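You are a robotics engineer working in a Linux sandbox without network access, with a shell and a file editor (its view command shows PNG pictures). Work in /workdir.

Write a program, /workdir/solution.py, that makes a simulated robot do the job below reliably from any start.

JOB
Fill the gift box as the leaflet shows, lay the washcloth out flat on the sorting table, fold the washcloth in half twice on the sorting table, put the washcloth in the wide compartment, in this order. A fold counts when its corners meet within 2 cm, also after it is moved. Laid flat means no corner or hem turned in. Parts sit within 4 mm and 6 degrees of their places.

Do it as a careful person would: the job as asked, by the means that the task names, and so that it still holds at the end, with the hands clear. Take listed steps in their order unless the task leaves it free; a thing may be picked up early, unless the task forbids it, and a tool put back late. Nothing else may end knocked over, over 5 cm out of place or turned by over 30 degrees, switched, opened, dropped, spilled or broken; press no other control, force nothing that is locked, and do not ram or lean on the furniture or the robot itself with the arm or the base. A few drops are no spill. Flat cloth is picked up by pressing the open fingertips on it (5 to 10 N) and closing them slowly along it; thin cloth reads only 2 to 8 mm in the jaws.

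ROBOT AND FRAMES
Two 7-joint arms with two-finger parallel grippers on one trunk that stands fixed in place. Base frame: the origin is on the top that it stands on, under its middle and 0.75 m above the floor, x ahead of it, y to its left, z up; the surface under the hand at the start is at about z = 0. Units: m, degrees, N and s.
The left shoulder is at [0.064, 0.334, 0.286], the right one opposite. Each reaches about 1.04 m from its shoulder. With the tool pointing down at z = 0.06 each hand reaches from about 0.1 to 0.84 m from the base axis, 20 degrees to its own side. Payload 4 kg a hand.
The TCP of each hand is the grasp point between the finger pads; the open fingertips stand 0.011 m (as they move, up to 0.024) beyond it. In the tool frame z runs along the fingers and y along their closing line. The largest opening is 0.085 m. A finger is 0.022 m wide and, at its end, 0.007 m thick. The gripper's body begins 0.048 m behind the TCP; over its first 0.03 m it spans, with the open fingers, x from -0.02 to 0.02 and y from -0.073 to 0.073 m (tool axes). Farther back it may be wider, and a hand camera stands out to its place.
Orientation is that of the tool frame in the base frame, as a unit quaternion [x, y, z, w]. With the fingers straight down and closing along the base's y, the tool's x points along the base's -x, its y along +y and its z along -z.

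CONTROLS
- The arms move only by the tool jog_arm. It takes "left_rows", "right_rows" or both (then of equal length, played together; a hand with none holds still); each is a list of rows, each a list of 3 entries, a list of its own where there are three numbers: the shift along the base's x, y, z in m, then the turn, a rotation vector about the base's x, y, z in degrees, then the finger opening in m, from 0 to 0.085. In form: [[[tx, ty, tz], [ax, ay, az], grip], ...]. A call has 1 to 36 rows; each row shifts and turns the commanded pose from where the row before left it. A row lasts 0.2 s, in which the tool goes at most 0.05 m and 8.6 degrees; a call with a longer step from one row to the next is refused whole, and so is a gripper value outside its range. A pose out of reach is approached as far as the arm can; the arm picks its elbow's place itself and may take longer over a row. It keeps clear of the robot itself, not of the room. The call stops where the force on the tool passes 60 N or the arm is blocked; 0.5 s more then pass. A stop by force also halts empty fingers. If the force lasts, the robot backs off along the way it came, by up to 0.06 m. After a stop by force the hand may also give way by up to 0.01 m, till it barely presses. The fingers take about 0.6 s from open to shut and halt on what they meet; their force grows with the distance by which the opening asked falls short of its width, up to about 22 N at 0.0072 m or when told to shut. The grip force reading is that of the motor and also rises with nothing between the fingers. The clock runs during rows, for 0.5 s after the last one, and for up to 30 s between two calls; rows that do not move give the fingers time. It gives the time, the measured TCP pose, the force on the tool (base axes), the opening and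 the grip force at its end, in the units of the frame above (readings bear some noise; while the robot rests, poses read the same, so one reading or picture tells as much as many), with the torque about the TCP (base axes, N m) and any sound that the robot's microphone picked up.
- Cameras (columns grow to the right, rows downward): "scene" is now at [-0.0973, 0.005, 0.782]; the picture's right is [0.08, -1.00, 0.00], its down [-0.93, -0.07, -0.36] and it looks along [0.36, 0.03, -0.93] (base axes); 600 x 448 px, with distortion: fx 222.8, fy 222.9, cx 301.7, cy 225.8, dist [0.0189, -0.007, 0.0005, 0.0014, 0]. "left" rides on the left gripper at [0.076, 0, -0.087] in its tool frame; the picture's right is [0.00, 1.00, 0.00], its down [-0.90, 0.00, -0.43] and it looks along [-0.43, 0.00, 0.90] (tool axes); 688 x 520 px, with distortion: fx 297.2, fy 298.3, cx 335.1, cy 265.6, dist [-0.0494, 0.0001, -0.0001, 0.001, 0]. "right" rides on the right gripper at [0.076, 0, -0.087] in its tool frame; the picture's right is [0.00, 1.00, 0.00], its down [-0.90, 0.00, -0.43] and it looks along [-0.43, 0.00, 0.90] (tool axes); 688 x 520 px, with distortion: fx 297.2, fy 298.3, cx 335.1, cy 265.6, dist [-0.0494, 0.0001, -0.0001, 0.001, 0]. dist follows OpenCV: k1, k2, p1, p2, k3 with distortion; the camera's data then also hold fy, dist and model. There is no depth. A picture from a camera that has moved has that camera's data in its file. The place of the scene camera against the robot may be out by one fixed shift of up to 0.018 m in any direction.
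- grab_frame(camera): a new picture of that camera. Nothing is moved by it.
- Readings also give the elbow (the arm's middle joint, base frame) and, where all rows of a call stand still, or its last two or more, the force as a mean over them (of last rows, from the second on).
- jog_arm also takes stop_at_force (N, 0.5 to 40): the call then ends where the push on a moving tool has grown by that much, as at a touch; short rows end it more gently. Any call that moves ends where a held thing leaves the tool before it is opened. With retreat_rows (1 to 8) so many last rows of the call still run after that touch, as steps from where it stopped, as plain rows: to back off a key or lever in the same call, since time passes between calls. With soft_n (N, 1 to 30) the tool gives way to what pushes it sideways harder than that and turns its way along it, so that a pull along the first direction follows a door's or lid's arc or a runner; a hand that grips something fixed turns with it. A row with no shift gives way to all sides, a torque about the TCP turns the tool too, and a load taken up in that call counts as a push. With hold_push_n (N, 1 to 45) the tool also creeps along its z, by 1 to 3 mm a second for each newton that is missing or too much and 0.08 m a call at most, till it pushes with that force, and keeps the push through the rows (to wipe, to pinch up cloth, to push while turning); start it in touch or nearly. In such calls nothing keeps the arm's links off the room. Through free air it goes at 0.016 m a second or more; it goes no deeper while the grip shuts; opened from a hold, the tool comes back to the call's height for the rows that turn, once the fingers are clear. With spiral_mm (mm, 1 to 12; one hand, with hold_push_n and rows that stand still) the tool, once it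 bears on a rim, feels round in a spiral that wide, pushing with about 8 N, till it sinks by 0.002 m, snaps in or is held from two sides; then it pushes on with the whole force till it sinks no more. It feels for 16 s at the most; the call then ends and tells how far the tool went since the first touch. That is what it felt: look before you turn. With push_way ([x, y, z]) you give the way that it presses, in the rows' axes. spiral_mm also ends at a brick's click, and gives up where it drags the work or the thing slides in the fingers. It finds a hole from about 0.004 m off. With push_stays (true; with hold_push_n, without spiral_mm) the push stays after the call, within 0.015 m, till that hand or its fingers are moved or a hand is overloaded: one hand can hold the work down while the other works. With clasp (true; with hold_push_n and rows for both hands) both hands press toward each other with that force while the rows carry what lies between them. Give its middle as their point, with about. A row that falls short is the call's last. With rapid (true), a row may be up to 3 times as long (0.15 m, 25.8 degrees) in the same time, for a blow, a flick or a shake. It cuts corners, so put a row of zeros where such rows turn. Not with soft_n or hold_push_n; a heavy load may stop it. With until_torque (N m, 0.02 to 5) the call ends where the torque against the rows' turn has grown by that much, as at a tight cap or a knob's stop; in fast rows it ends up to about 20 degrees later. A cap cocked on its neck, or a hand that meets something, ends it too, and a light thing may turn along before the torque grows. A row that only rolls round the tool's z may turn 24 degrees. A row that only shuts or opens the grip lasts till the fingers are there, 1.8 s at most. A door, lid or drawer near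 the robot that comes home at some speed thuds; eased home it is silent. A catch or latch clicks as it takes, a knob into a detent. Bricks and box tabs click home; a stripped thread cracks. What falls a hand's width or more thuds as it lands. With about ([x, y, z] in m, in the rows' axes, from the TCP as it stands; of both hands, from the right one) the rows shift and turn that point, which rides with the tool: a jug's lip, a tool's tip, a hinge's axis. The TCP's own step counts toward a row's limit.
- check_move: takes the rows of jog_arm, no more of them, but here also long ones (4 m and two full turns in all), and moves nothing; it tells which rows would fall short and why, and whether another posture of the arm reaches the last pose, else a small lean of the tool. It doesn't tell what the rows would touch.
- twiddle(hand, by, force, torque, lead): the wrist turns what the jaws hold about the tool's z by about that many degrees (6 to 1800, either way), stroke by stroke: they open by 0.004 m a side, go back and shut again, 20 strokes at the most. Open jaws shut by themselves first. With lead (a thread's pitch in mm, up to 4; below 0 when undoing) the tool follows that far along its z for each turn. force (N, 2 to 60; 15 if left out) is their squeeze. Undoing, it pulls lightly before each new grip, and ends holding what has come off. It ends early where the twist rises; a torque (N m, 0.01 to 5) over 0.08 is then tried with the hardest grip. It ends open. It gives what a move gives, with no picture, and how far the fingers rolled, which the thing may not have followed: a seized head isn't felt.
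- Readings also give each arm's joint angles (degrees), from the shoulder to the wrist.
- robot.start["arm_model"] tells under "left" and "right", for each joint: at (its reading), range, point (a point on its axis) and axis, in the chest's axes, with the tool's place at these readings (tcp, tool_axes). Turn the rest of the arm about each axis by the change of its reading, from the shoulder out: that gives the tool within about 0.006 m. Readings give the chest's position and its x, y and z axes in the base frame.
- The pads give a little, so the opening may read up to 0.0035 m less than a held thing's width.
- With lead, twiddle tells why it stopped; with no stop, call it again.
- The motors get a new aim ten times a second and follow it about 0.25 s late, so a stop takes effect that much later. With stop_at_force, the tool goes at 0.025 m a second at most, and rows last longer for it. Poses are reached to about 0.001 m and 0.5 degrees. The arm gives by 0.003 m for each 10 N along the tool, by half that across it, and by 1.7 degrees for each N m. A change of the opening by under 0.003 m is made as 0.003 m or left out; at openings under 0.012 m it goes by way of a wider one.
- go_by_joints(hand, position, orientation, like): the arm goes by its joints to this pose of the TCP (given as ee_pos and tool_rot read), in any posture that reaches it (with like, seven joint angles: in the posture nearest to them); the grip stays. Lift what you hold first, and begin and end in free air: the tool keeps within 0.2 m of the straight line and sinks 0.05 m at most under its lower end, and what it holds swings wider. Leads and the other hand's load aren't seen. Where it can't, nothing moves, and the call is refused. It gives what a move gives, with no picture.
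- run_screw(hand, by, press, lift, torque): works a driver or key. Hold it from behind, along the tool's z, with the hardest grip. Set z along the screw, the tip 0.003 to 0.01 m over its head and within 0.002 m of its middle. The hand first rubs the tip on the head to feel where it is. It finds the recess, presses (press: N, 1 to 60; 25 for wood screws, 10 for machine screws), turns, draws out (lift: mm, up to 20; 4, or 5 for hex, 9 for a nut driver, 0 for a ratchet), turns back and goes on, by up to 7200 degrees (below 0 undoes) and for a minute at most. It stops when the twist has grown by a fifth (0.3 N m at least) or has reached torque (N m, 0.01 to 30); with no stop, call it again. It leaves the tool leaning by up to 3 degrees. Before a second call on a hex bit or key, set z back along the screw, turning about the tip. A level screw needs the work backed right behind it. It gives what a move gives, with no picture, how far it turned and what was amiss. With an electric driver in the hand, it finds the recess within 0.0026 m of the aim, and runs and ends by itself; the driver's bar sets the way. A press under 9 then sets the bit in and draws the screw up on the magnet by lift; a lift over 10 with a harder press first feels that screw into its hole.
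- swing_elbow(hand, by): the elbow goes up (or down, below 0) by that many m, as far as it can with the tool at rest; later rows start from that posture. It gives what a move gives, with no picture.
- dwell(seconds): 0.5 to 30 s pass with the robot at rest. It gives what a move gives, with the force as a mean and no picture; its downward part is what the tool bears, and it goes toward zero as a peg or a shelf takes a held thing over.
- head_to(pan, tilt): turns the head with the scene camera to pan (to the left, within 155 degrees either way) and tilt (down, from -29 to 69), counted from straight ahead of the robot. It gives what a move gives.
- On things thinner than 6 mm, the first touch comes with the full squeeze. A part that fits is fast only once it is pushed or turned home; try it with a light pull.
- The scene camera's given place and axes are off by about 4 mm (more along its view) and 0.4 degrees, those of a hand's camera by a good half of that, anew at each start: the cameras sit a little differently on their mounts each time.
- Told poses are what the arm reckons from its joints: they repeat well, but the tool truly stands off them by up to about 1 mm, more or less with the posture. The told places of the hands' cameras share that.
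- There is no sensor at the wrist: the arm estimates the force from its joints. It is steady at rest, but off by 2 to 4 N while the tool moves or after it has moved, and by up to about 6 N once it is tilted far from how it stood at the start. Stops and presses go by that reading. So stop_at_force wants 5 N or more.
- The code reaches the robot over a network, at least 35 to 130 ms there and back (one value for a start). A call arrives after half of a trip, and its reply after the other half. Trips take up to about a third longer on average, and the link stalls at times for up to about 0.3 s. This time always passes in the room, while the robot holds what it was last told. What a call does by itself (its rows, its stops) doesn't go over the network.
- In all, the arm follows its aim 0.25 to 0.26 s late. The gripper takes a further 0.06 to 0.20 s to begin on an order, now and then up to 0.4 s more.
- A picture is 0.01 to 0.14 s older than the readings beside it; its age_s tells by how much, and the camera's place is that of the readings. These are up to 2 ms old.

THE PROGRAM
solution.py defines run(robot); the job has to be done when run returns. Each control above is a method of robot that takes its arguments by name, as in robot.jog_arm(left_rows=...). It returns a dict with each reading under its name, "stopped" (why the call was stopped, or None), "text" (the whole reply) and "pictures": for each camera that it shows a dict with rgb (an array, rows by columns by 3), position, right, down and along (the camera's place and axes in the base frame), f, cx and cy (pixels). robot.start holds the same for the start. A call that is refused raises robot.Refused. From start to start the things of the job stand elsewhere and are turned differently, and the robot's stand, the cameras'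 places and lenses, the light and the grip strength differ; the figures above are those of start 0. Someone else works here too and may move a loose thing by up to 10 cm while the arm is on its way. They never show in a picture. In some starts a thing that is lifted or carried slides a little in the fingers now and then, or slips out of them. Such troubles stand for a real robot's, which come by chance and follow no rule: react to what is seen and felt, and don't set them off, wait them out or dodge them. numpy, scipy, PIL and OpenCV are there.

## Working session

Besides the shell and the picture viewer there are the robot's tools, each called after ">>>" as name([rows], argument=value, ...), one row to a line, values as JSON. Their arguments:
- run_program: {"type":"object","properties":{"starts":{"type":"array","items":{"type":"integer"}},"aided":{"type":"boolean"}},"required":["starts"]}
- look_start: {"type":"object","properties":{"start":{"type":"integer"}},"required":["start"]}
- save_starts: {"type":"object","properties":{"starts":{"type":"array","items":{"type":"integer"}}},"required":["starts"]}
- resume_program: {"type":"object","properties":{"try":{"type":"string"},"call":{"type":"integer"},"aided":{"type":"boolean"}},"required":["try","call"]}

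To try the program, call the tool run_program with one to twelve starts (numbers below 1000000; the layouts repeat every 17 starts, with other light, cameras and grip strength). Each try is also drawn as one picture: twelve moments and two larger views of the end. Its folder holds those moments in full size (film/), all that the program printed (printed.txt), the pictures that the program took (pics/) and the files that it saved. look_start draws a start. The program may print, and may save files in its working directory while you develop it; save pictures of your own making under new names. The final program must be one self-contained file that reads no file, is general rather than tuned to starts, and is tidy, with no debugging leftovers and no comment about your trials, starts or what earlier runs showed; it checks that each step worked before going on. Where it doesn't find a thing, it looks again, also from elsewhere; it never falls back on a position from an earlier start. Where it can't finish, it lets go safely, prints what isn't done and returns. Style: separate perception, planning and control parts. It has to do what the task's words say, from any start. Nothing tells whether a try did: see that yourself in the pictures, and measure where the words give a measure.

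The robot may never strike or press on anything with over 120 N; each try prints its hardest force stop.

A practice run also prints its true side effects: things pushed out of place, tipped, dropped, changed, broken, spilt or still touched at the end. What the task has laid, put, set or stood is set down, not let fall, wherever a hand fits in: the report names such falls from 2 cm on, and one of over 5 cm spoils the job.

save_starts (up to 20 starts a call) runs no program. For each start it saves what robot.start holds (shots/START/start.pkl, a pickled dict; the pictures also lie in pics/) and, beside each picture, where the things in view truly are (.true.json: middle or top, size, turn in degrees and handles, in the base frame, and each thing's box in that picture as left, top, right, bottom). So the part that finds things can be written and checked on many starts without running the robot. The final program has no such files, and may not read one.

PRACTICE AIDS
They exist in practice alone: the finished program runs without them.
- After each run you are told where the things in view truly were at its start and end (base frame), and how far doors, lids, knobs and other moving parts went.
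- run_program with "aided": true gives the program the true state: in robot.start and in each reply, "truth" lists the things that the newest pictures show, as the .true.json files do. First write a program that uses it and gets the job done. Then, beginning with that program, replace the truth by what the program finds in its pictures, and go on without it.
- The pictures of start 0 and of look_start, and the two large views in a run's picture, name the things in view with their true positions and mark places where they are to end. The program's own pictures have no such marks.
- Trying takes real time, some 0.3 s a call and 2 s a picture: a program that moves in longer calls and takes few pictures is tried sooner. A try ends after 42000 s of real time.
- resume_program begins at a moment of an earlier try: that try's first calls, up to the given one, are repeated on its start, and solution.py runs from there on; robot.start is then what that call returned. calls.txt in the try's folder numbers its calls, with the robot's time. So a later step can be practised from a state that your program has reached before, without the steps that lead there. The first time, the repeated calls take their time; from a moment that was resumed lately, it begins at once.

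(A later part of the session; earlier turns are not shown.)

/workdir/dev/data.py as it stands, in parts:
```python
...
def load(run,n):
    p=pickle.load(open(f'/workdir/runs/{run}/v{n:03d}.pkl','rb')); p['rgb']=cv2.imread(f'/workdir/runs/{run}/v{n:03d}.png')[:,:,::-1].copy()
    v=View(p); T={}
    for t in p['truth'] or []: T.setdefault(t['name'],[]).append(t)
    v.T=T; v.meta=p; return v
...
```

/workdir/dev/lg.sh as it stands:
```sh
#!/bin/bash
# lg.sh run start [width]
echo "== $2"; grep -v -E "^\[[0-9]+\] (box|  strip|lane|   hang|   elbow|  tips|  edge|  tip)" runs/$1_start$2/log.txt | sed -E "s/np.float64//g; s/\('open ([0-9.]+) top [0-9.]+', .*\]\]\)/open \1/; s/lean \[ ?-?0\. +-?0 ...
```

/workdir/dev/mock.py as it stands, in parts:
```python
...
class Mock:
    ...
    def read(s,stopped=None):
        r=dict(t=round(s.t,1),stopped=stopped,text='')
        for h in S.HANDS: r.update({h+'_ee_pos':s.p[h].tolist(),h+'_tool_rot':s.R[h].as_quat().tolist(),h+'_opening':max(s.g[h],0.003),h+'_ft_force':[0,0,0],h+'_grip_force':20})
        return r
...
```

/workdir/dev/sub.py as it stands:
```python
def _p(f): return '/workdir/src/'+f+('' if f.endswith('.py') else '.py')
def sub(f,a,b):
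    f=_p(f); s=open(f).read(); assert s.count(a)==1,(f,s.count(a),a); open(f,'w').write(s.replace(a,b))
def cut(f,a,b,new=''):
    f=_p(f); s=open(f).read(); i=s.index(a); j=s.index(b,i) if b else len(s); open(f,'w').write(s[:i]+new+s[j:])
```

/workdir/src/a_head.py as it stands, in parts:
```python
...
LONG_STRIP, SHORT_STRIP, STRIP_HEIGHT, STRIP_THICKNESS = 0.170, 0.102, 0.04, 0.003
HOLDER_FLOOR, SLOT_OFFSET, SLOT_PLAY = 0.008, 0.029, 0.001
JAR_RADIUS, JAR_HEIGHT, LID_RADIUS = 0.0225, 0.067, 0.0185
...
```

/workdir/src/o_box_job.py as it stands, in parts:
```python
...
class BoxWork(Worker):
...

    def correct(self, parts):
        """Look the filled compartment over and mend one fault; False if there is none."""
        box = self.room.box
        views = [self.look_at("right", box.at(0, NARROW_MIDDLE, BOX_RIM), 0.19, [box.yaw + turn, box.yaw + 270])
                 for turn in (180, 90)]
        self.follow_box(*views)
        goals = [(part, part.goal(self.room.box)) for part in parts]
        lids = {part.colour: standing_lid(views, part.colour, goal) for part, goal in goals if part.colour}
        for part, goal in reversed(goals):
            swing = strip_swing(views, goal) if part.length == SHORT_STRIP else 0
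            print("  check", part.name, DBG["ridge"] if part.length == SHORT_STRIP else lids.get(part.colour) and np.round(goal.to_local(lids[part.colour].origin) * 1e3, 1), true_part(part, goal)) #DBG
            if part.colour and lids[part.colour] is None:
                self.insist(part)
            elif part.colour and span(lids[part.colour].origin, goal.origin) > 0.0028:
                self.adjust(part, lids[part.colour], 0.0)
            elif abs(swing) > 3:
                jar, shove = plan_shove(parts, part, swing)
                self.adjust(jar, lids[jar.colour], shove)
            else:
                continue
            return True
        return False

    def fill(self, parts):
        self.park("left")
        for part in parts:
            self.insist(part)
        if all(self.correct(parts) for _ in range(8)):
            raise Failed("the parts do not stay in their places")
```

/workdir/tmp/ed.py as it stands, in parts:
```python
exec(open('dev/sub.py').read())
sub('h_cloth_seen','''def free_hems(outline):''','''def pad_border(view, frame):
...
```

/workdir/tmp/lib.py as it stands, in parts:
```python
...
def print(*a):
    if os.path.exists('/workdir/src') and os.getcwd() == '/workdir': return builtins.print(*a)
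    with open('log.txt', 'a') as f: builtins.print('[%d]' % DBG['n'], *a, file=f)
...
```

```bash
cd /workdir; cat > tmp/e.py <<'E'
exec(open('dev/sub.py').read())
f='o_box_job'
sub(f,"def correct(self, parts):","def correct(self, parts, tolerance):")
sub(f,"goal.origin) > 0.0028:","goal.origin) > tolerance:")
sub(f,"abs(swing) > 3:","abs(swing) > 4:")
sub(f,"self.correct(parts) for _ in range(8)","self.correct(parts, tolerance) for tolerance in np.linspace(0.0028, 0.004, 8)")
sub('a_head',"0.008, 0.029, 0.001","0.008, 0.029, 0.0015")
E
python3 tmp/e.py; cat src/h_cloth_seen.py; grep -h "GAP" runs/125_*/log.txt | tr -s ' '
```

```text
# ======================================================================================
# Perception: the washcloth
# ======================================================================================

PINK = 0.26
END_FROM_FOLD = 0.066
# Heights at which the rim of the folded cloth shows.
ONE_FOLD, TWO_FOLDS = 0.011, 0.02
# From the hems to the second and to the first fold, where the corners meet.
PAD_LENGTH, PAD_WIDTH = 0.13, 0.13
CORNER_GAP = 0.019


@dataclass
class Corner:
    """A convex corner of the cloth's outline."""
    point: np.ndarray
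    inward: float
    angle: float
    blunt: float
    index: int

    @property
    def flaw(self):
        """0 for a crisp right angle, 1 and more for what is unlike the corner of a hem."""
        return max(abs(self.angle - 88) / 20, self.blunt / 0.006)


class Outline:
    """The cloth's rim on the table: evenly spaced points, anticlockwise."""

    SPACING = 0.002

    def __init__(self, points, seen):
        lengths = np.r_[0, np.cumsum(np.linalg.norm(np.diff(points, axis=0), axis=1))]
        along = np.arange(0, lengths[-1], self.SPACING)
        self.points = np.column_stack([np.interp(along, lengths, points[:, k]) for k in range(3)])
        self.seen = np.interp(along, lengths, seen.astype(float)) > 0.99
        moments = cv2.moments(self.points[:, :2].astype(np.float32) * 1000)
        self.area = moments["m00"] / 1e6
        self.centre = np.array([moments["m10"], moments["m01"], 0]) / moments["m00"] / 1000

    @property
    def whole(self):
        return self.seen.mean() > 0.97

    def stretch(self, index, start, end):
        """Indices of the points from `start` to `end` metres along the rim from `index`."""
        steps = np.arange(round(start / self.SPACING), round(end / self.SPACING) + 1)
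        return (index + steps) % len(self.points)

    def line(self, index, start, end):
        """Middle and direction of the rim over a stretch."""
        points = self.points[self.stretch(index, start, end)]
        way = np.linalg.svd(points - points.mean(0))[2][0]
        return points.mean(0), way * np.sign(way @ (points[-1] - points[0]))

    def along(self, corner, length):
        """The point on the rim that is `length` metres, anticlockwise, from a corner."""
        middle, way = self.line(corner.index, length - 0.025, length + 0.025)
        return middle + way * (length - (middle - corner.point) @ way)

    @cached_property
    def corners(self):
        reach = round(0.016 / self.SPACING)
        back = self.points - np.roll(self.points, reach, 0)
        ahead = np.roll(self.points, -reach, 0) - self.points
        turn = np.degrees(np.arctan2(np.cross(back, ahead)[:, 2], (back * ahead).sum(1)))
        peaks = (turn > 35) & (turn == ndimage.maximum_filter1d(turn, 2 * reach + 1, mode="wrap"))
        found = []
        for index in np.flatnonzero(peaks):
            if not self.seen[self.stretch(index, -0.012, 0.012)].all():
                continue
            (a, into), (b, out) = self.line(index, -0.03, -0.005), self.line(index, 0.005, 0.03)
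            angle = 180 - wrap(bearing(out) - bearing(into)) % 360
            if not 15 < angle < 150:
                continue
            apex = crossing(a, into, b, out)
            inward = out - into
            near = self.points[self.stretch(index, -0.012, 0.012)]
            blunt = max(0.0, ((near - apex) @ unit(bearing(inward))).min())
            point = apex + unit(bearing(inward)) * max(0.0, blunt - 0.0015)
            found.append(Corner(point, bearing(inward), angle, blunt, int(index)))
        return found

    def corner_near(self, point, within, flaw=math.inf):
        near = [corner for corner in self.corners
                if span(corner.point, point) < within and corner.flaw < flaw]
        return min(near, key=lambda corner: span(corner.point, point), default=None)

    def rectangle(self):
        """Frame and sides of the tightest rectangle around the rim."""
        centre, sides, yaw = cv2.minAreaRect(self.points[:, :2].astype(np.float32) * 1000)
        return Frame(at_height(centre, 0) / 1000, yaw), np.array(sides) / 1000


def find_cloth(view, room, z=0.004):
    """Outline of the largest pink patch that is not among the jars, or None."""
    free = view.past_fingers & (cv2.blur(view.rgb.max(2), (3, 3)) > 0.22 * np.median(view.rgb))
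    pink = (view.magenta > PINK) & (view.log_rgb[..., 0] > view.log_rgb[..., 2] - 0.05)
    mask = cv2.morphologyEx((pink & free).astype(np.uint8), cv2.MORPH_OPEN, np.ones((2, 2)))
    mask = np.roll(mask, (-1, -1), (0, 1)) | mask & pink
    open_view = cv2.erode(free.astype(np.uint8), np.ones((7, 7)), borderValue=0)
    best = None
    for contour in cv2.findContours(mask, cv2.RETR_EXTERNAL, cv2.CHAIN_APPROX_NONE)[0]:
        pixels = contour[::-1 if cv2.contourArea(contour, True) > 0 else 1, 0]
        if cv2.contourArea(contour) < 150 or (view.rays(pixels)[:, 2] > -0.2).any():
            continue
        smooth = ndimage.gaussian_filter1d(pixels.astype(float), 1.0, axis=0, mode="wrap")
        outline = Outline(view.on_level(smooth, z), open_view[pixels[:, 1], pixels[:, 0]] > 0)
        if (outline.area > 0.0012 and not room.among_jars(outline.centre)
                and (best is None or outline.area > best.area)):
            best = outline
    return best


def flat_corners(outline):
    """The four corners, anticlockwise, if the outline is that of the whole cloth lying flat."""
    corners = sorted((corner for corner in outline.corners if corner.flaw < 1.3),
                     key=lambda corner: -span(corner.point, outline.centre))[:4]
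    corners.sort(key=lambda corner: corner.index)
    if len(corners) < 4 or outline.area < 0.93 * CLOTH_SIDE ** 2:
        return None
    sides = [span(a.point, b.point) for a, b in zip(corners, corners[1:] + corners[:1])]
    return corners if min(sides) > CLOTH_SIDE - 0.018 else None


def cloth_frame(outline, near_yaw):
    """Frame and sides of the rectangle around the cloth, with its u near `near_yaw`."""
    frame, sides = outline.rectangle()
    yaw = near_yaw + wrap(frame.yaw - near_yaw, 90)
    return Frame(frame.origin, yaw), sides if abs(wrap(yaw - frame.yaw, 180)) < 45 else sides[::-1]


def far_end(outline, near_yaw):
    """Frame of a cloth folded once, and the middle of its end that faces the box.

    Both are measured from the fold, whose corners are crisp even where the layers are not flush.
    """
    frame, sides = cloth_frame(outline, near_yaw)
    corners = [outline.corner_near(frame.to_base([*(sides * [side, 1] / 2), 0]), 0.03) for side in (-1, 1)]
    if None in corners:
        raise Failed("the folded cloth has no square corners")
    return (Frame(frame.origin, bearing(corners[1].point - corners[0].point)),
            outline.along(corners[1], -END_FROM_FOLD))


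def corner_stack(outline, box):
    """Where the four corners of the pad lie in the box: away from the divider, toward the robot."""
    local = box.to_local(outline.points)[:, :2] * (1, -1)
    near = np.linalg.norm(local - local[local.sum(1).argmin()], axis=1) < 0.035
    return (local[near].min(0) + (0.009, 0.005)) * (1, -1)


def pad_border(view, frame):
    """How far along the u of `frame` the pad reaches, and how far its top layer does."""
    grid = Grid(frame, (-0.032, 0.022), (-0.01, 0.01), 0.0005)
    points = grid.points(0.0)
    beyond = view.sample(view.magenta, points) < PINK
    light = view.sample(view.log_rgb[..., 0], points)
    shaded = np.maximum.accumulate(ndimage.maximum_filter1d(light, 11, axis=1), axis=1) - light > 0.3
    DBG["border"] = light #DBG
    return [np.median(np.where(past.any(1), grid.u[past.argmax(1)], grid.u[-1]))
            for past in (beyond, beyond | shaded)]


def corner_gap(views, pad, sides):
    """How far the pad's four corners lie apart, by views from above them and above each fold's end.

    The u of `pad` runs from the corners to the second fold, its v to the first. Layers that
    meet in a fold share the cloth's side, so the folds tell where the hidden corners are.
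    """
    u, v = sides
    layers, top = (-reach for reach in pad_border(views[0], pad.moved((0, 0.024, 0), 180)))
    flank = -pad_border(views[0], pad.moved((0.028, 0, 0), -90))[0]
    second = u + pad_border(views[1], pad.moved((u, 0.03, 0)))[0]
    first = v + pad_border(views[2], pad.moved((0.035, v, 0), 90))[0]
    bottom = 2 * (second - PAD_LENGTH) - top
    DBG["gap"] = np.array([layers, top, bottom, second, flank, first]) #DBG
    return math.hypot(max(top, bottom) - min(layers, bottom), 1.5 * max(0.0, first - flank - PAD_WIDTH))


def free_hems(outline):
    """Pairs of crisp corners, in anticlockwise order, with a whole straight hem between them."""
    crisp = [corner for corner in outline.corners if corner.flaw < 1]
    pairs = []
    for a, b in zip(crisp, crisp[1:] + crisp[:1]):
        length = span(a.point, b.point)
        along_rim = (b.index - a.index) % len(outline.points) * outline.SPACING
        if abs(length - CLOTH_SIDE) < 0.025 and along_rim < 1.12 * length:
            pairs.append((a, b))
    return pairs


[76] GAP left 21 true 10 [ 1.7 9. 19.2 144.1 -0. 137.2] u [13. 5. 4. 12.] v [5. 9. 0. 3.]
[84] GAP right 16 true 8 [ 3. 11.5 19.2 145.4 13.5 140.8] u [13. 6. 4. 11.] v [14. 19. 15. 14.]
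[79] GAP left 23 true 13 [ -0.5 10.2 20.3 145.3 2. 137.9] u [13. 5. -0. 10.] v [4. 7. 4. 9.]
[87] GAP right 20 true 23 [ 4. 8. 23.7 145.8 10.5 139.2] u [28. 6. 5. 8.] v [11. 17. 13. 14.]
[77] GAP left 21 true 16 [ -1.5 9.5 1.9 135.7 -1.5 140.7] u [ 4. 2. 2. 14.] v [ 8. 10. 6. -1.]
[85] GAP right 19 true 19 [ 1. 18.5 -0.6 138.9 15. 145.8] u [ 2. 3. 2. 20.] v [20. 21. 18. 16.]
[100] GAP left 17 true 10 [ 0.5 3.5 13.8 138.7 -0. 136.9] u [11. 3. 2. 4.] v [ 4. 9. -0. 10.]
[108] GAP right 13 true 13 [ 6.5 10. 18.7 144.3 6.5 140. ] u [18. 7. 11. 10.] v [12. 17. 6. 7.]
[105] GAP left 20 true 14 [ -0. 5.2 11.9 138.6 -1. 139.7] u [10. 3. 3. 6.] v [ 8. 12. -1. 3.]
[113] GAP right 14 true 13 [ 4. 16.5 11.7 144.1 6.5 139.9] u [12. 7. 5. 18.] v [11. 13. 10. 10.]
[89] GAP left 19 true 18 [ -1. 15. 7.1 141. 0.5 136.9] u [ 7. 9. 0. 17.] v [17. 4. 4. 2.]
[181] GAP left 18 true 11 [ 0.5 13.5 10.8 142.2 1. 139.7] u [10. 6. 3. 14.] v [8. 8. 2. 4.]
[189] GAP right 15 true 12 [ 1. 15.5 14.8 145.1 10. 141.4] u [11. 6. 3. 15.] v [14. 12. 11. 10.]
[85] GAP left 18 true 12 [ -1.5 10.5 13.8 142.1 2.5 139.3] u [ 5. 2. 1. 12.] v [9. 8. 3. 4.]
[93] GAP right 16 true 47 [ 1. 14.5 17.1 145.8 10. 141. ] u [46. 6. 3. 14.] v [30. 14. 12. 12.]
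[80] GAP left 16 true 16 [ -0. 11.5 6. 138.8 2. 139. ] u [ 3. -0. 2. 13.] v [ 5. 12. 4. 3.]
[118] GAP left 17 true 15 [ -0.5 13. 9.5 141.3 2. 138.5] u [ 8. 2. 0. 14.] v [9. 8. 8. 2.]
[126] GAP right 12 true 15 [ -0. 12. 8. 140. 15. 138.6] u [12. 2. 0. 15.] v [18. 19. 20. 18.]
[77] GAP left 16 true 11 [ 1.5 12.5 15.2 143.9 1. 136.6] u [14. 7. 2. 14.] v [ 4. 13. 4. 4.]
[85] GAP right 15 true 12 [ 3.5 12. 18.3 145.2 10. 141. ] u [14. 6. 4. 12.] v [11. 20. 14. 11.]
[75] GAP left 18 true 14 [ -3. 9. 11.2 140.1 -1. 136.4] u [ 8. 2. 0. 12.] v [ 2. 10. 1. 0.]
[83] GAP right 15 true 15 [ 5. 15. 19.5 147.3 11.7 143.2] u [13. 9. 8. 15.] v [14. 27. 14. 14.]
[98] GAP left 17 true 17 [ -1.5 15. 4.1 139.6 -1. 132.4] u [ 9. 6. 2. 19.] v [ 2. -0. -0. -1.]
[106] GAP right 12 true 12 [ 1.5 13.5 4.7 139.1 10.5 140.8] u [ 5. 3. 3. 15.] v [15. 18. 15. 14.]
[94] GAP left 14 true 11 [ 0.5 11.5 13.1 142.3 1.5 135.3] u [11. 6. 2. 11.] v [6. 2. 2. 9.]
[102] GAP right 13 true 15 [ 1. 11. 14.2 142.6 5. 132. ] u [17. 4. 5. 11.] v [ 6. 12. 6. 6.]
```

```bash
cd /workdir; sed -n 150,364p src/k_cloth_plan.py
```

```text
        return any(abs(square_yaw(hand, pinch, hem, spread) - spread.yaw - turn) < 1
                   for turn in wanted)

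    pinch = plan_pinch(room, hand, corner.point, corner.inward, suits)
    return pinch and (pinch, square_yaw(hand, pinch, hem, spread))


def plan_set_down(room, hand, tip, square, turn, lean):
    """Pose that sets a held corner down, turned from the `square` yaw by as much of `turn` as fits."""
    for most in (15, 40):
        for share in (1.0, 0.6, 1.4, 1.8, 0.2):
            pose = plan_pose(room, hand, tip, square + turn * share, lean, (0.0, 0.018), 0.003, most)
            if pose is not None:
                return pose
    raise Failed("no room to set the cloth down")


def plan_stretch(spread, squares, width):
    """Poses in which the hands hold one hem `width` long, with the cloth hanging free."""
    return {hand: Pose.from_tip(spread.at(SIDE[hand] * width / 2 + 0.015, 0.05, 0.29),
                                squares[hand] - 20 * SIDE[hand], unit(spread.yaw - 90) * 5)
            for hand in HANDS}


def plan_lay(room, spread, squares, width):
    """Paths on which both hands hang the cloth by one hem and lay it down on `spread`."""
    hanging = CLOTH_SIDE - 0.02
    marks = [(0.09, 0.04), (0.0, 0.03), (0.0, 0.012), (0.045, -0.03), (0.09, -0.073),
             (0.135, -0.118), (0.18, -0.163), (0.215, -0.2)]
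    paths = {}
    for hand, side in SIDE.items():
        def tip(along, z):
            return spread.at(side * width / 2, along - CLOTH_SIDE / 2, z)
        end = plan_set_down(room, hand, tip(hanging + 0.003, 0.008), squares[hand], -45 * side,
                            np.zeros(3))
        yaws = np.interp([along for along, _ in marks], (0.1, hanging),
                         (squares[hand] - 20 * side, end.yaw))
        paths[hand] = plan_way(room, hand, [(tip(along, hanging + above), yaw)
                                            for (along, above), yaw in zip(marks, yaws)]) + [end]
    return paths


def plan_far_pinches(room, outline, near_yaw):
    """Frame of the flat cloth and, for each hand, a far corner's pinch and square yaw; or None."""
    cloth, half = cloth_frame(outline, near_yaw)[0], CLOTH_SIDE / 2
    far = {hand: outline.corner_near(cloth.at(side * half, half), 0.04) for hand, side in SIDE.items()}
    if None in far.values():
        return None
    plans = {hand: plan_hem_pinch(room, hand, far[hand], far[OTHER[hand]].point, cloth, False)
             for hand in HANDS}
    return (cloth, plans) if all(plans.values()) else None


def plan_shift(room, outline, spread):
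    """Poses, one to a row, that slide the flat cloth till its far hem is well within `spread`."""
    cloth = cloth_frame(outline, spread.yaw)[0]
    shift = spread.at(0, CLOTH_SIDE / 2 - 0.008) - cloth.at(0, CLOTH_SIDE / 2)
    end = plan_pose(room, "left", spread.at(0, -0.055), spread.yaw + 270, grips=(0.08,))
    if end is None:
        raise Failed("no room to slide the cloth")
    return [end.opened(0.08).shifted(-shift * share) for share in np.linspace(1, 0, 6)]


def plan_draw_back(room, cloth, strip, squares):
    """Paths that lift the far hem, draw the cloth onto `strip` and bring the hem half way back."""
    hem, turn = strip.to_local(cloth.at(0, CLOTH_SIDE / 2))[1], strip.yaw - cloth.yaw
    marks = [(cloth, 0.016, CLOTH_SIDE / 2 - 0.017, 0.03, 0.0, -35), (strip, 0.012, hem - 0.012, 0.055, turn, -25),
             (strip, 0.008, 0.172, 0.14, turn, 5), (strip, 0.008, 0.11, 0.125, turn, 20)]
    return {hand: plan_way(room, hand, [
        (frame.at(side * (HEM_IN_HAND - slack) / 2, v, z), squares[hand] + turned + side * twist)
        for frame, slack, v, z, turned, twist in marks]) for hand, side in SIDE.items()}


@dataclass
class Landing:
    """Where a held rim is to be set down: the pinch to undo there, and the way it comes from."""
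    pinch: Pinch
    z: float
    back: float

    def beside(self, room, hand, marks):
        tip = self.pinch.pose(0.0, self.z).tip
        return plan_way(room, hand, [(tip + unit(self.back) * along + UP * above, self.pinch.yaw)
                                     for along, above in marks], most=25)

    def approach(self, room, hand):
        return self.beside(room, hand, ((0.05, 0.065), (0.012, 0.03), (0.004, 0.015)))

    def release(self, room, hand):
        """Down, open and away; the inner finger stays put meanwhile, so that it drags nothing."""
        openings = (0.0, 0.012, 0.022, 0.03, 0.03)
        clear = plan_pose(room, hand, self.pinch.pose(0.0, self.z).tip, self.pinch.yaw,
                          grips=(0.0, openings[-1]), margin=0.004, most=25)
        if clear is None:
            raise Failed("no room to set the fold down")
        poses = [replace(self.pinch, lean=clear.lean).pose(opening, self.z) for opening in openings]
        away = self.beside(room, hand, ((0.03, 0.08),))[0].opened(openings[-1])
        return poses + [poses[-1].raised(0.02), away]


def first_fold_landings(lower, strip):
    """Both far corners go onto the near ones in `lower`, a little toward the second fold's end.

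    The layer that ends up inside the second fold takes a shorter way round than the outer one.
    A cloth that has swung off `strip` is held deeper by one hand, which shifts its corners.
    """
    hem = Frame(at_height((lower["left"] + lower["right"]) / 2, 0),
                bearing(lower["right"] - lower["left"]))
    swing = np.clip(strip.to_local(hem.origin)[0], -0.03, 0.03)
    ahead, skew = 0.011 + 0.2 * swing, 0.25 * swing - 0.004
    return {hand: Landing(Pinch(hem.at(side * (CLOTH_SIDE / 2 + 0.004) - ahead, 0.001 - skew * side),
                                hem.yaw + 90 + 45 * side, hem.yaw + 180 + 45 * side, np.zeros(3)),
                          0.02, hem.yaw + 75) for hand, side in SIDE.items()}


def second_fold_landing(point, yaw):
    return Landing(Pinch(at_height(point, 0), yaw, yaw + 90, np.zeros(3), 0.037), 0.026, yaw)


def end_pinch(point, yaw, lean=10):
    """The pinch that takes both layers at the end of a cloth folded once along `yaw`."""
    return Pinch(point, yaw + 180, yaw + 90, unit(yaw + 180) * lean, 0.034, 0.045)


def plan_second_fold(room, point, yaw):
    """The pinch at the end near the box, and the poses that draw the cloth on and turn it back;
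    None if the box is in the hand's way."""
    for lean in (10, 7):
        pinch = end_pinch(point, yaw, lean)
        if room.clearance(pinch.pose(pinch.opening, 0.003)) > 0.002:
            marks = [(at_height(point + unit(yaw) * along, z), pinch.yaw)
                     for along, z in ((-0.031, 0.05), (0.009, 0.135), (-0.046, 0.125))]
            return pinch, plan_way(room, "left", marks, pinch.lean)
    return None


def plan_slide(room, strip, point):
    """Poses, one to a row, that slide the cloth away from the box till its end at `point` is free."""
    for length in np.arange(0.015, 0.061, 0.005):
        if plan_second_fold(room, point - unit(strip.yaw) * (length - 0.006), strip.yaw):
            start = plan_pose(room, "left", strip.at(length - 0.075, 0), strip.yaw + 180, grips=(0.06,))
            if start:
                return [start.opened(0.06).shifted(-unit(strip.yaw) * along)
                        for along in np.linspace(0, length, 6)]
    raise Failed("no room to take the end of the cloth")


def plan_strip(room, spread):
    """Where the cloth should lie after its first fold, so that the hand gets at both its ends."""
    best, half = None, CLOTH_SIDE / 2
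    rim = [(u, v, 0.01) for u in np.linspace(-half, half, 7) for v in (0, 0.04, 0.09, half + 0.005)]
    for u, v in itertools.product(np.arange(-0.06, 0.031, 0.004), np.arange(-0.04, 0.011, 0.005)):
        strip = Frame(spread.at(u, v), spread.yaw)
        pinch = end_pinch(strip.at(half + 0.003, half / 2), strip.yaw, 7)
        set_down = [Pose.from_tip(strip.at(along - half, aside, z), strip.yaw + 135, grip=0.03)
                    for along, aside, z in ((0.005, 0.02, 0.02), (0.018, 0.07, 0.085))]
        rooms = [room.distance(strip.to_base(rim)).min() - 0.004,
                 room.clearance(pinch.pose(pinch.opening, 0.003)) + 0.022, room.clearance(*set_down)]
        score = min(*rooms, 0.025) + 0.2 * np.minimum(rooms, 0.04).sum() - 0.02 * abs(u)
        if best is None or score > best[0]:
            best = score, strip, rooms
    print("  strip", ab(best[1].origin), np.round(best[2], 3)) #DBG
    return best[1]


def plan_stow(room, pad, sides):
    """The pinch that takes all four layers at the first fold, toward which the u of `pad` points,
    and the poses that lift the pad, draw it taut over the box's rim and let go of it."""
    box, turn = room.box, wrap(room.box.yaw - pad.yaw)

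    def way(pinch, aside):
        start, lean, v = pinch.pose(0.0).tip, unit(box.yaw) * -12, WIDE_MIDDLE + aside - 0.005
        marks = [(start + UP * z, pinch.yaw, pinch.lean) for z in (0.05, 0.11, 0.17)]
        marks += [(box.at(u, v, z), pinch.yaw + turn, lean) for u, z in (
            (-0.09, 0.165), (-0.06, 0.15), (-0.045, 0.125), (-0.01, 0.09), (0.013, 0.05),
            (0.024, 0.027), (0.034, 0.022))]
        poses = [plan_pose(room, "right", *mark, margin=-1) for mark in marks]
        return poses if all(poses) else None

    for aside in (0.025, 0.035, 0.01):
        pinch = plan_pinch(room, "right", pad.at(sides[0] / 2, aside), pad.yaw + 180,
                           lambda pinch: way(pinch, aside), 12, (0,), depth=0.039, opening=0.053, height=0.05)
        if pinch:
            poses = way(pinch, aside)
            end = poses[-1]
            undo = Pinch(end.tip + unit(box.yaw) * pinch.depth, box.yaw + 180, end.yaw, end.lean, pinch.depth)
            release = [undo.pose(opening, end.tip[2] + 0.1 * opening) for opening in (0.02, 0.028, 0.028)]
            return pinch, poses, release + [release[-1].raised(0.03), release[-1].raised(0.09)]
    raise Failed("the folded cloth is out of reach")


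def plan_tuck(room, stack):
    """Poses that press on the pad and slide its corners, now at `stack`, into the box's corner,
    and poses that then pat them down."""
    def at(corner, inset, z, grip):
        tip = box.at(corner[0] + inset[0], corner[1] - inset[1], BOX_FLOOR + z)
        return wound("right", Pose.from_tip(tip, box.yaw + 180, lean, grip))

    box, home = room.box, (BOX_HALF - BOX_WALL + 0.001) * (-1, 1)
    for size in range(0, 13, 2):
        lean = unit(box.yaw + 180) * size
        if in_reach("right", at(home, (0.028, 0.05), 0.011, 0.03)):
            break
    slide = [(stack, 0.06), (stack, 0.013), (home, 0.013), (home, 0.045)]
    return ([at(corner, (0.047, 0.05), z, 0.03) for corner, z in slide],
            [at(home, (0.028, 0.026), z, 0.0) for z in (0.055, 0.011, 0.03, 0.09)])


def plan_fetch(room, point, spread):
    """Poses that gather up the cloth at `point` in the wide compartment and carry it to the table."""
    box = room.box
    u, v, _ = np.clip(box.to_local(point), (-0.025, WIDE_MIDDLE - 0.04, 0), (0.025, WIDE_MIDDLE + 0.04, 0))
    pinch = Pinch(box.at(u + 0.03, v), box.yaw + 180, box.yaw + 90, np.zeros(3), 0.06, 0.06, 0.06)
    marks = [box.at(u, v, 0.32), spread.at(0.03, 0.03, 0.32), spread.at(0.0, 0.03, 0.05)]
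    return pinch, plan_way(room, "right", [(tip, box.yaw + 135) for tip in marks])
```

```bash
cd /workdir; dev/lg.sh 125 183 220 | tail -22; python3 - <<'E'
import cv2,numpy as np,pickle
for n in range(82,94):
    p=pickle.load(open('runs/125_start183/v%03d.pkl'%n,'rb')); T=[t for t in p['truth'] if t['name']=='washcloth']
    print(n,p['camera'],T and T[0]['own_corners'],T and T[0]['top_z'])
ims=[cv2.convertScaleAbs(cv2.imread('runs/125_start183/v%03d.png'%n),alpha=1.4) for n in (87,88,89,90,91,93)]
cv2.imwrite('tmp/m.jpg',np.vstack([np.hstack(ims[:3]),np.hstack(ims[3:])]))
E
```

```text
[73] pinched left z 0.0050 op 0.0036 gf 3.7 c0:27mm
[74] pinched right z 0.0046 op 0.0025 gf 37.8 c3:23mm
[75] lower left [0.013, -0.008, 0.004] c1:2mm
[76] lower right [0.013, -0.004, 0.004] c2:2mm
[77] lower left [-0.001, -0.001, 0.0] c1:2mm
[78] lower right [0.0, 0.0, -0.0] c2:2mm
[78] land {'left': ([0.122, -0.036, 0.02], [0.0, 0.0]), 'right': ([0.353, -0.01, 0.02], [-7.0, -7.0])}
[79] FOLD rect [0.2773 0.1339] area 0.0354 gap3d 0.016 xy 0.013 top 0.019 W [-3, -1, 11] E [-12, -4, 12]
[80] pinched left z 0.0055 op 0.0064 gf 31.0 lean [-5. 4. 0.] c3:68mm
[81] lower left [-0.004, -0.008, 0.011] c1:127mm
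[81] land {'left': ([0.248, 0.012, 0.026], [0.0, 0.0])}
[82] FOLD rect [0.1391 0.1333] area 0.0177 gap3d 0.027 xy 0.011 top 0.038 [[0, 0, 3], [-3, -2, 8], [-3, -7, 16], [8, -4, 29]]
[85] GAP left 18 true 12 [ -1.5 10.5 13.8 142.1 2.5 139.3] u [ 5. 2. 1. 12.] v [9. 8. 3. 4.]
[87] box (array([0.5, 0.2, 0. ]), '0.04', 77)
[88] pinched right z 0.0085 op 0.0095 gf 38.1 lean [ -7. -10. 0.] c1:95mm
[89] box (array([ 0. , -0.2, 0. ]), '-0.23', 79)
[89] INBOX gap3d 0.050 xy 0.046 top 0.052 [[0, 0, 13], [-13, 42, 23], [-17, 43, 31], [-14, 28, 49]] [-0.05, 0.112, 0.029] [-0.052 0.128] [0.137 0.147] area 0.0190
[90] box (array([0., 0., 0.]), '0.04', 79)
[90] INBOX gap3d 0.047 xy 0.047 top 0.050 [[0, 0, 13], [-17, 41, 13], [-19, 43, 19], [-19, 32, 30]] [-0.078, 0.122, 0.019] [-0.083 0.134] [0.141 0.145] area 0.0191
[93] GAP right 16 true 47 [ 1. 14.5 17.1 145.8 10. 141. ] u [46. 6. 3. 14.] v [30. 14. 12. 12.]
[93] Done: the box is filled and the folded washcloth lies in its wide compartment.
[93] end 688.7
82 left [[0.118, -0.191, 0.008], [0.121, -0.192, 0.003], [0.124, -0.2, 0.029], [0.114, -0.194, 0.016]] 0.038
83 left [[0.118, -0.191, 0.008], [0.121, -0.192, 0.003], [0.124, -0.2, 0.029], [0.114, -0.194, 0.016]] 0.038
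84 left [[0.118, -0.191, 0.008], [0.121, -0.192, 0.003], [0.124, -0.2, 0.029], [0.114, -0.194, 0.016]] 0.038
85 left [[0.118, -0.191, 0.008], [0.121, -0.192, 0.003], [0.124, -0.2, 0.029], [0.114, -0.194, 0.016]] 0.038
86 left [[0.118, -0.191, 0.008], [0.121, -0.192, 0.003], [0.124, -0.2, 0.029], [0.114, -0.194, 0.016]] 0.038
87 right [[0.118, -0.191, 0.008], [0.121, -0.192, 0.003], [0.124, -0.2, 0.029], [0.114, -0.194, 0.016]] 0.038
88 right [[0.118, -0.191, 0.008], [0.121, -0.192, 0.003], [0.124, -0.2, 0.029], [0.114, -0.194, 0.016]] 0.038
89 right [[0.381, -0.295, 0.023], [0.361, -0.334, 0.013], [0.37, -0.304, 0.049], [0.379, -0.291, 0.031]] 0.052
90 right [[0.365, -0.268, 0.013], [0.349, -0.309, 0.013], [0.358, -0.273, 0.03], [0.366, -0.265, 0.019]] 0.05
91 right [[0.365, -0.268, 0.013], [0.349, -0.309, 0.013], [0.358, -0.273, 0.03], [0.366, -0.265, 0.019]] 0.05
92 right [[0.365, -0.268, 0.013], [0.349, -0.309, 0.013], [0.358, -0.273, 0.03], [0.366, -0.265, 0.019]] 0.05
93 right [[0.365, -0.268, 0.013], [0.349, -0.309, 0.013], [0.358, -0.273, 0.03], [0.366, -0.265, 0.019]] 0.05
```

View /workdir/tmp/m.jpg

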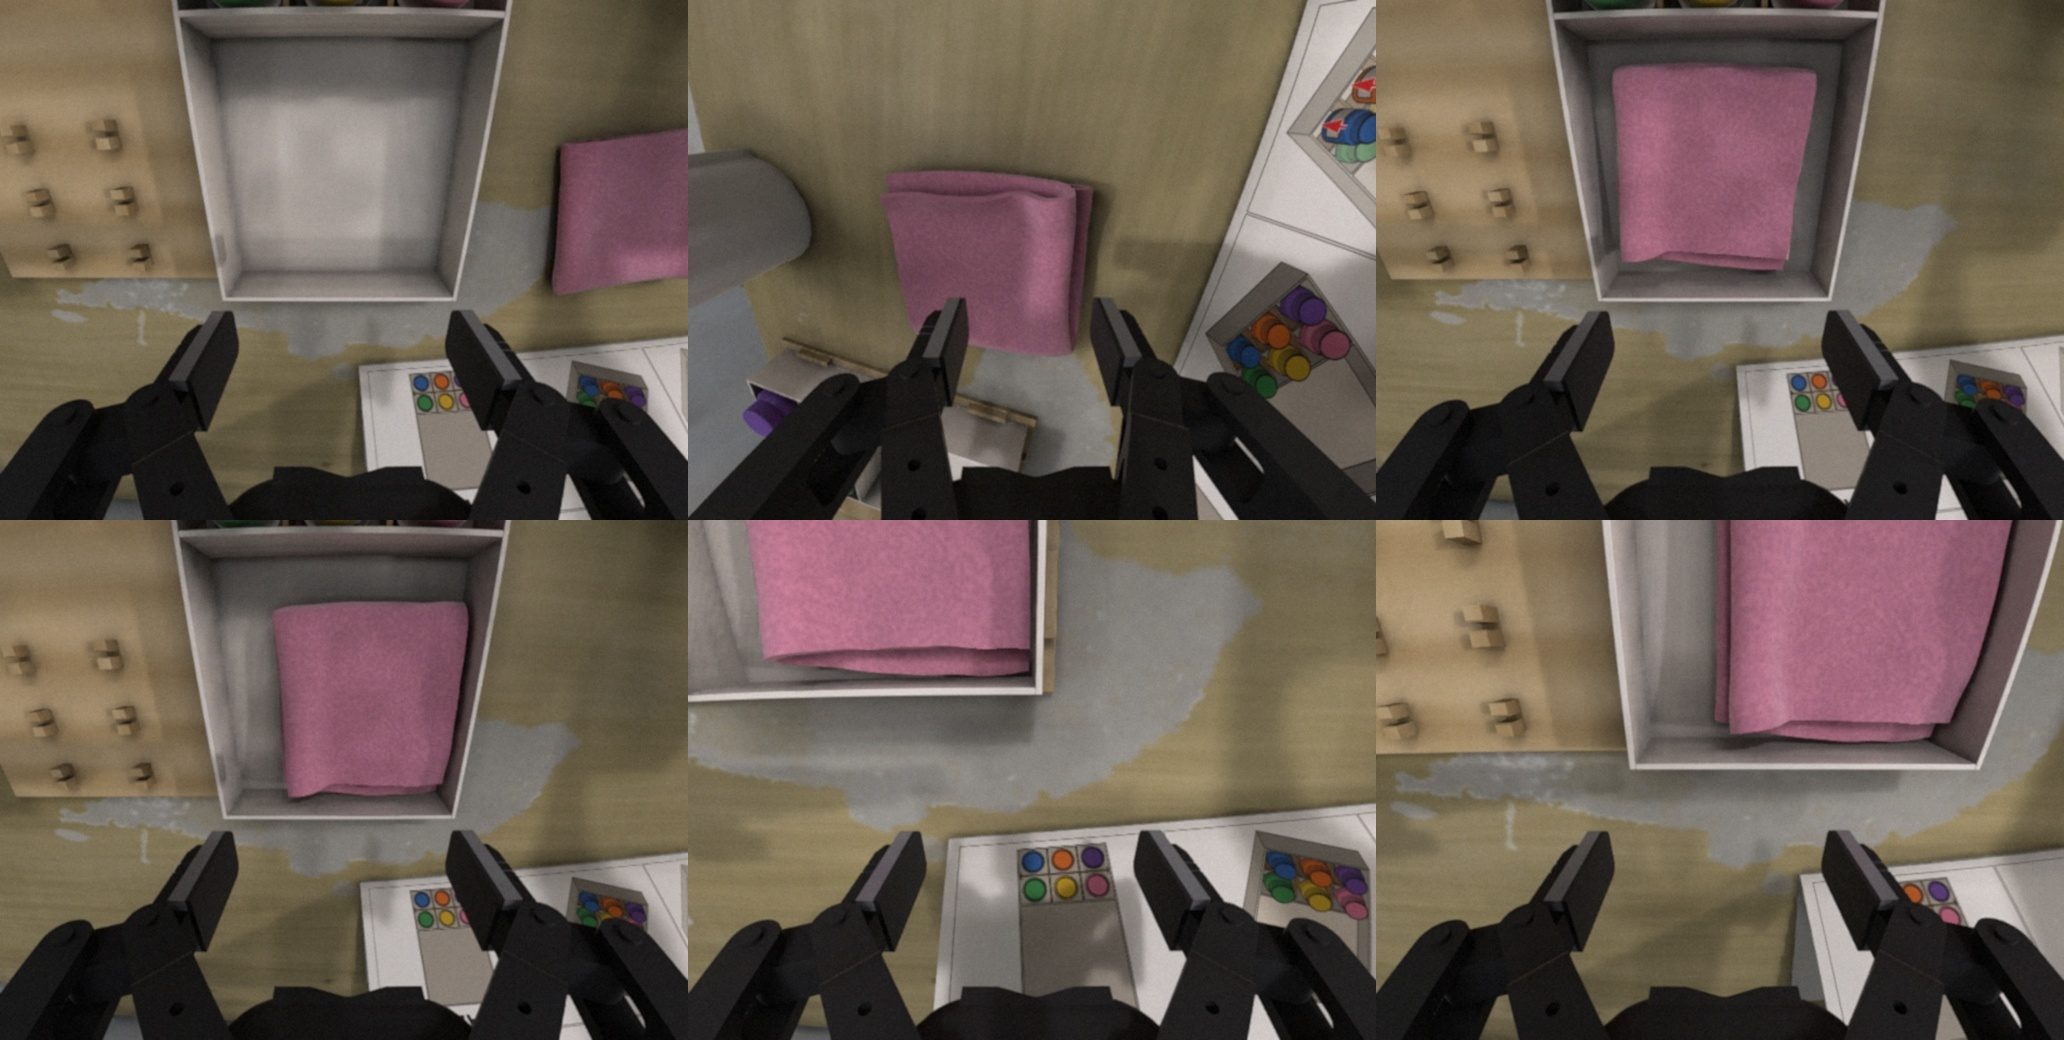

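```bash
cd /workdir; for d in runs/125_* runs/118_*; do echo $d; grep -h -E "INBOX" $d/log.txt | tr -s ' ' | cut -c1-200; done; cat tmp/stats.py
```

```text
runs/125_start170
[80] INBOX gap3d 0.023 xy 0.010 top 0.048 [[0, 0, 15], [7, 5, 19], [0, 9, 24], [-1, -1, 38]] [-0.057, 0.117, 0.024] [-0.054 0.119] [0.142 0.143] area 0.0187
[81] INBOX gap3d 0.021 xy 0.008 top 0.047 [[0, 0, 13], [4, 7, 19], [0, 8, 24], [0, 1, 34]] [-0.082, 0.131, 0.022] [-0.082 0.133] [0.142 0.144] area 0.0186
runs/125_start178
[83] INBOX gap3d 0.029 xy 0.023 top 0.048 [[0, 0, 16], [14, 18, 15], [8, 18, 18], [16, 14, 36]] [-0.063, 0.116, 0.021] [-0.06 0.119] [0.14 0.147] area 0.0189
[84] INBOX gap3d 0.032 xy 0.024 top 0.047 [[0, 0, 12], [6, 23, 13], [2, 23, 17], [3, 20, 37]] [-0.083, 0.13, 0.02] [-0.082 0.136] [0.144 0.145] area 0.0190
runs/125_start179
[81] INBOX gap3d 0.032 xy 0.021 top 0.050 [[0, 0, 14], [2, -4, 19], [-3, -2, 24], [-5, -20, 39]] [-0.065, 0.116, 0.024] [-0.066 0.12 ] [0.14 0.141] area 0.0183
[82] INBOX gap3d 0.031 xy 0.019 top 0.046 [[0, 0, 13], [1, -1, 19], [-2, -1, 24], [-3, -19, 37]] [-0.081, 0.132, 0.023] [-0.082 0.134] [0.145 0.138] area 0.0182
runs/125_start180
[104] INBOX gap3d 0.022 xy 0.016 top 0.047 [[0, 0, 13], [4, 15, 18], [-10, 12, 26], [0, 7, 34]] [-0.056, 0.121, 0.023] [-0.057 0.12 ] [0.138 0.144] area 0.0186
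[105] INBOX gap3d 0.023 xy 0.013 top 0.045 [[0, 0, 13], [6, 11, 17], [-6, 7, 26], [-4, 8, 34]] [-0.08, 0.132, 0.022] [-0.08 0.136] [0.138 0.145] area 0.0187
runs/125_start181
[109] INBOX gap3d 0.023 xy 0.016 top 0.044 [[0, 0, 13], [3, 5, 17], [-5, 5, 21], [-8, -7, 33]] [-0.055, 0.123, 0.021] [-0.056 0.126] [0.14 0.143] area 0.0186
[110] INBOX gap3d 0.018 xy 0.012 top 0.042 [[0, 0, 13], [1, 6, 17], [-2, 7, 22], [-2, -5, 30]] [-0.082, 0.132, 0.02] [-0.082 0.133] [0.139 0.145] area 0.0184
runs/125_start182
[93] INBOX gap3d 0.048 xy 0.048 top 0.075 [[0, 0, 13], [-19, 10, 13], [-40, 18, 17], [-48, 1, 16]] [0.016, 0.126, 0.015] [0.001 0.131] [0.124 0.16 ] area 0.0150
[94] INBOX gap3d 0.072 xy 0.067 top 0.144 [[0, 0, 42], [-18, 3, 30], [-57, 2, 13], [-66, -12, 16]] [-0.051, 0.132, 0.025] [-0.09 0.145] [0.12 0.176] area 0.0157
[185] INBOX gap3d 0.028 xy 0.012 top 0.051 [[0, 0, 13], [-3, 6, 17], [-6, 8, 21], [-8, -4, 40]] [-0.052, 0.122, 0.023] [-0.052 0.126] [0.136 0.147] area 0.0187
[186] INBOX gap3d 0.018 xy 0.012 top 0.048 [[0, 0, 13], [-1, 6, 17], [-3, 9, 22], [-4, -3, 30]] [-0.082, 0.13, 0.02] [-0.082 0.134] [0.14 0.144] area 0.0189
runs/125_start183
[89] INBOX gap3d 0.050 xy 0.046 top 0.052 [[0, 0, 13], [-13, 42, 23], [-17, 43, 31], [-14, 28, 49]] [-0.05, 0.112, 0.029] [-0.052 0.128] [0.137 0.147] area 0.0190
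[90] INBOX gap3d 0.047 xy 0.047 top 0.050 [[0, 0, 13], [-17, 41, 13], [-19, 43, 19], [-19, 32, 30]] [-0.078, 0.122, 0.019] [-0.083 0.134] [0.141 0.145] area 0.0191
runs/125_start184
[84] INBOX gap3d 0.028 xy 0.018 top 0.070 [[0, 0, 14], [2, -1, 22], [-9, 0, 27], [-14, -9, 37]] [0.011, 0.134, 0.025] [0.005 0.135] [0.124 0.149] area 0.0147
[122] INBOX gap3d 0.024 xy 0.016 top 0.052 [[0, 0, 15], [7, 3, 20], [5, 6, 26], [2, -10, 37]] [-0.061, 0.112, 0.024] [-0.056 0.117] [0.14 0.143] area 0.0178
[123] INBOX gap3d 0.032 xy 0.015 top 0.045 [[0, 0, 13], [1, 9, 18], [2, 12, 23], [1, -3, 45]] [-0.083, 0.129, 0.025] [-0.085 0.132] [0.142 0.139] area 0.0181
runs/125_start185
[81] INBOX gap3d 0.025 xy 0.013 top 0.062 [[0, 0, 17], [12, 6, 18], [2, 11, 24], [1, -1, 39]] [-0.038, 0.129, 0.024] [-0.037 0.133] [0.144 0.147] area 0.0194
[82] INBOX gap3d 0.020 xy 0.011 top 0.052 [[0, 0, 13], [9, 7, 18], [3, 9, 27], [0, 1, 33]] [-0.082, 0.133, 0.023] [-0.082 0.134] [0.142 0.146] area 0.0188
runs/125_start186
[79] INBOX gap3d 0.026 xy 0.017 top 0.058 [[0, 0, 16], [9, 6, 19], [-4, 6, 18], [-4, -5, 38]] [-0.041, 0.125, 0.023] [-0.04 0.131] [0.139 0.152] area 0.0192
[80] INBOX gap3d 0.020 xy 0.015 top 0.050 [[0, 0, 14], [13, 6, 18], [0, 6, 21], [0, -1, 32]] [-0.08, 0.132, 0.021] [-0.081 0.133] [0.143 0.145] area 0.0185
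runs/125_start187
[102] INBOX gap3d 0.025 xy 0.013 top 0.046 [[0, 0, 13], [6, -1, 19], [2, 0, 23], [0, -13, 34]] [-0.056, 0.118, 0.022] [-0.056 0.121] [0.138 0.14 ] area 0.0183
[103] INBOX gap3d 0.018 xy 0.013 top 0.044 [[0, 0, 13], [4, 3, 18], [0, 3, 23], [-1, -9, 28]] [-0.08, 0.133, 0.02] [-0.081 0.134] [0.14 0.139] area 0.0180
runs/125_start188
[98] INBOX gap3d 0.024 xy 0.019 top 0.048 [[0, 0, 13], [15, 12, 16], [8, 11, 20], [15, 2, 32]] [-0.058, 0.123, 0.02] [-0.056 0.127] [0.137 0.145] area 0.0184
[99] INBOX gap3d 0.019 xy 0.016 top 0.048 [[0, 0, 13], [7, 14, 14], [0, 13, 18], [1, 7, 31]] [-0.082, 0.13, 0.019] [-0.081 0.133] [0.136 0.143] area 0.0183
runs/118_start164
runs/118_start165
[77] INBOX gap3d 0.019 xy 0.013 top 0.049 [[0, 0, 13], [11, 7, 18], [6, 11, 25], [5, 4, 31]] [-0.058, 0.115, 0.022] [-0.052 0.116] [0.138 0.145] area 0.0187
[78] INBOX gap3d 0.017 xy 0.013 top 0.048 [[0, 0, 12], [4, 11, 17], [0, 13, 23], [0, 7, 28]] [-0.082, 0.13, 0.02] [-0.081 0.134] [0.14 0.147] area 0.0187
runs/118_start166
[76] INBOX gap3d 0.024 xy 0.022 top 0.047 [[0, 0, 13], [-14, 9, 13], [-20, 9, 23], [-8, -3, 33]] [-0.058, 0.122, 0.02] [-0.062 0.125] [0.14 0.143] area 0.0187
[77] INBOX gap3d 0.026 xy 0.015 top 0.045 [[0, 0, 13], [-12, 6, 13], [-14, 4, 21], [-8, -5, 36]] [-0.078, 0.132, 0.021] [-0.081 0.135] [0.138 0.143] area 0.0181
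runs/118_start167
[97] INBOX gap3d 0.023 xy 0.020 top 0.048 [[0, 0, 13], [-4, 3, 22], [-7, 9, 29], [3, -8, 34]] [-0.065, 0.115, 0.024] [-0.066 0.121] [0.139 0.147] area 0.0190
[98] INBOX gap3d 0.024 xy 0.011 top 0.046 [[0, 0, 13], [-1, 0, 19], [-1, 4, 25], [1, -7, 36]] [-0.083, 0.127, 0.023] [-0.082 0.135] [0.138 0.147] area 0.0186
runs/118_start168
[107] INBOX gap3d 0.023 xy 0.016 top 0.044 [[0, 0, 13], [9, 13, 15], [-7, 11, 19], [5, 7, 34]] [-0.059, 0.114, 0.02] [-0.064 0.116] [0.144 0.143] area 0.0192
[108] INBOX gap3d 0.025 xy 0.015 top 0.044 [[0, 0, 13], [10, 11, 16], [-4, 8, 22], [2, 7, 37]] [-0.078, 0.133, 0.022] [-0.081 0.136] [0.143 0.142] area 0.0187
runs/118_start169
[74] INBOX gap3d 0.025 xy 0.017 top 0.048 [[0, 0, 14], [15, 8, 18], [-2, 8, 23], [6, -1, 38]] [-0.061, 0.119, 0.023] [-0.061 0.122] [0.136 0.144] area 0.0183
[75] INBOX gap3d 0.028 xy 0.015 top 0.047 [[0, 0, 13], [9, 12, 19], [0, 10, 22], [2, 1, 41]] [-0.08, 0.129, 0.024] [-0.081 0.134] [0.137 0.145] area 0.0182
runs/118_start170
runs/118_start171
[99] INBOX gap3d 0.024 xy 0.017 top 0.041 [[0, 0, 13], [3, 9, 16], [-4, 8, 25], [7, -5, 35]] [-0.061, 0.122, 0.022] [-0.063 0.126] [0.139 0.144] area 0.0188
[100] INBOX gap3d 0.026 xy 0.012 top 0.042 [[0, 0, 13], [2, 9, 19], [0, 6, 25], [3, -3, 39]] [-0.081, 0.13, 0.024] [-0.084 0.136] [0.138 0.144] area 0.0185
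runs/118_start172
[76] INBOX gap3d 0.025 xy 0.017 top 0.050 [[0, 0, 13], [14, 10, 18], [0, 13, 14], [3, 6, 37]] [-0.055, 0.12, 0.02] [-0.056 0.126] [0.145 0.146] area 0.0190
[77] INBOX gap3d 0.021 xy 0.016 top 0.047 [[0, 0, 13], [10, 13, 16], [1, 13, 14], [0, 10, 31]] [-0.081, 0.129, 0.018] [-0.082 0.133] [0.145 0.145] area 0.0188
runs/118_start173
[90] INBOX gap3d 0.025 xy 0.021 top 0.049 [[0, 0, 13], [17, 13, 16], [7, 10, 16], [11, 4, 35]] [-0.057, 0.119, 0.02] [-0.054 0.123] [0.14 0.144] area 0.0185
[91] INBOX gap3d 0.021 xy 0.015 top 0.046 [[0, 0, 13], [8, 13, 15], [0, 10, 17], [0, 7, 33]] [-0.082, 0.13, 0.02] [-0.08 0.132] [0.142 0.14 ] area 0.0182
runs/118_start174
[75] INBOX gap3d 0.032 xy 0.030 top 0.051 [[0, 0, 14], [15, 9, 21], [-7, 0, 15], [-8, -11, 29]] [-0.056, 0.119, 0.02] [-0.058 0.123] [0.142 0.146] area 0.0187
[76] INBOX gap3d 0.028 xy 0.026 top 0.049 [[0, 0, 14], [18, 4, 19], [-4, -1, 18], [-4, -10, 29]] [-0.076, 0.131, 0.02] [-0.082 0.134] [0.14 0.149] area 0.0184
runs/118_start175
[106] INBOX gap3d 0.036 xy 0.032 top 0.044 [[0, 0, 13], [-3, 2, 18], [-21, 2, 22], [-27, -18, 28]] [-0.053, 0.127, 0.02] [-0.061 0.13 ] [0.153 0.145] area 0.0197
[107] INBOX gap3d 0.029 xy 0.025 top 0.041 [[0, 0, 13], [-1, 0, 18], [-17, 0, 22], [-18, -17, 29]] [-0.073, 0.133, 0.02] [-0.082 0.135] [0.15 0.142] area 0.0191
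import glob,re,sys,numpy as np
np.set_printoptions(linewidth=200,precision=1,suppress=True)
rows=[]
for d in sorted(sum((glob.glob('runs/%s_*'%r) for r in sys.argv[1:]),[])):
    try: L=[l for l in open(d+'/log.txt') if 'FOLD rect' in l or 'INBOX' in l]
    except: continue
    if len(L)<4 or 'INBOX' not in L[-2]: continue
    g=lambda l: np.array(eval(re.search(r'\[\[.*?\]\]',l).group(0)))[:,:2]
    W,E=[np.array(eval(x))[:2] for x in re.search(r'W (\[.*?\]) E (\[.*?\])',L[-4]).groups()]
    rows.append((d[-3:],W,E,g(L[-3]),g(L[-2]),g(L[-1])))
W=np.array([r[1] for r in rows]);E=np.array([r[2] for r in rows]);T,B,F=[np.array([r[k] for r in rows]).astype(float) for k in (3,4,5)]
R=np.stack([T[...,1],-T[...,0]],-1)
gap=lambda X: np.linalg.norm(X[:,:,None]-X[:,None],axis=3).max((1,2))
def ms(n,X): print(n,'mean',X.mean(0).round(1).tolist(),'sd',X.std(0).round(1).tolist())
ms('W',W);ms('E',E);ms('table(rot)',R[:,1:]);ms('stow drift',(B-R)[:,1:]);ms('box',B[:,1:]);ms('tuck',(F-B)[:,1:]);ms('final',F[:,1:])
for n,(i,j) in dict(l10=(1,0),l21=(2,1),l23=(2,3),l30=(3,0),l13=(1,3),l20=(2,0)).items():
    print(n,*['%s %s+-%s'%(m,(X[:,i]-X[:,j]).mean(0),(X[:,i]-X[:,j]).std(0)) for m,X in (('tab',R),('drift',B-R),('box',B),('fin',F))])
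print([r[0] for r in rows]);print(gap(T).round());print(gap(B).round());print(gap(F).round())
for r,a,b in zip(rows,R,B): print(r[0],a[1:].astype(int).tolist(),(b-a)[1:].astype(int).tolist())
```

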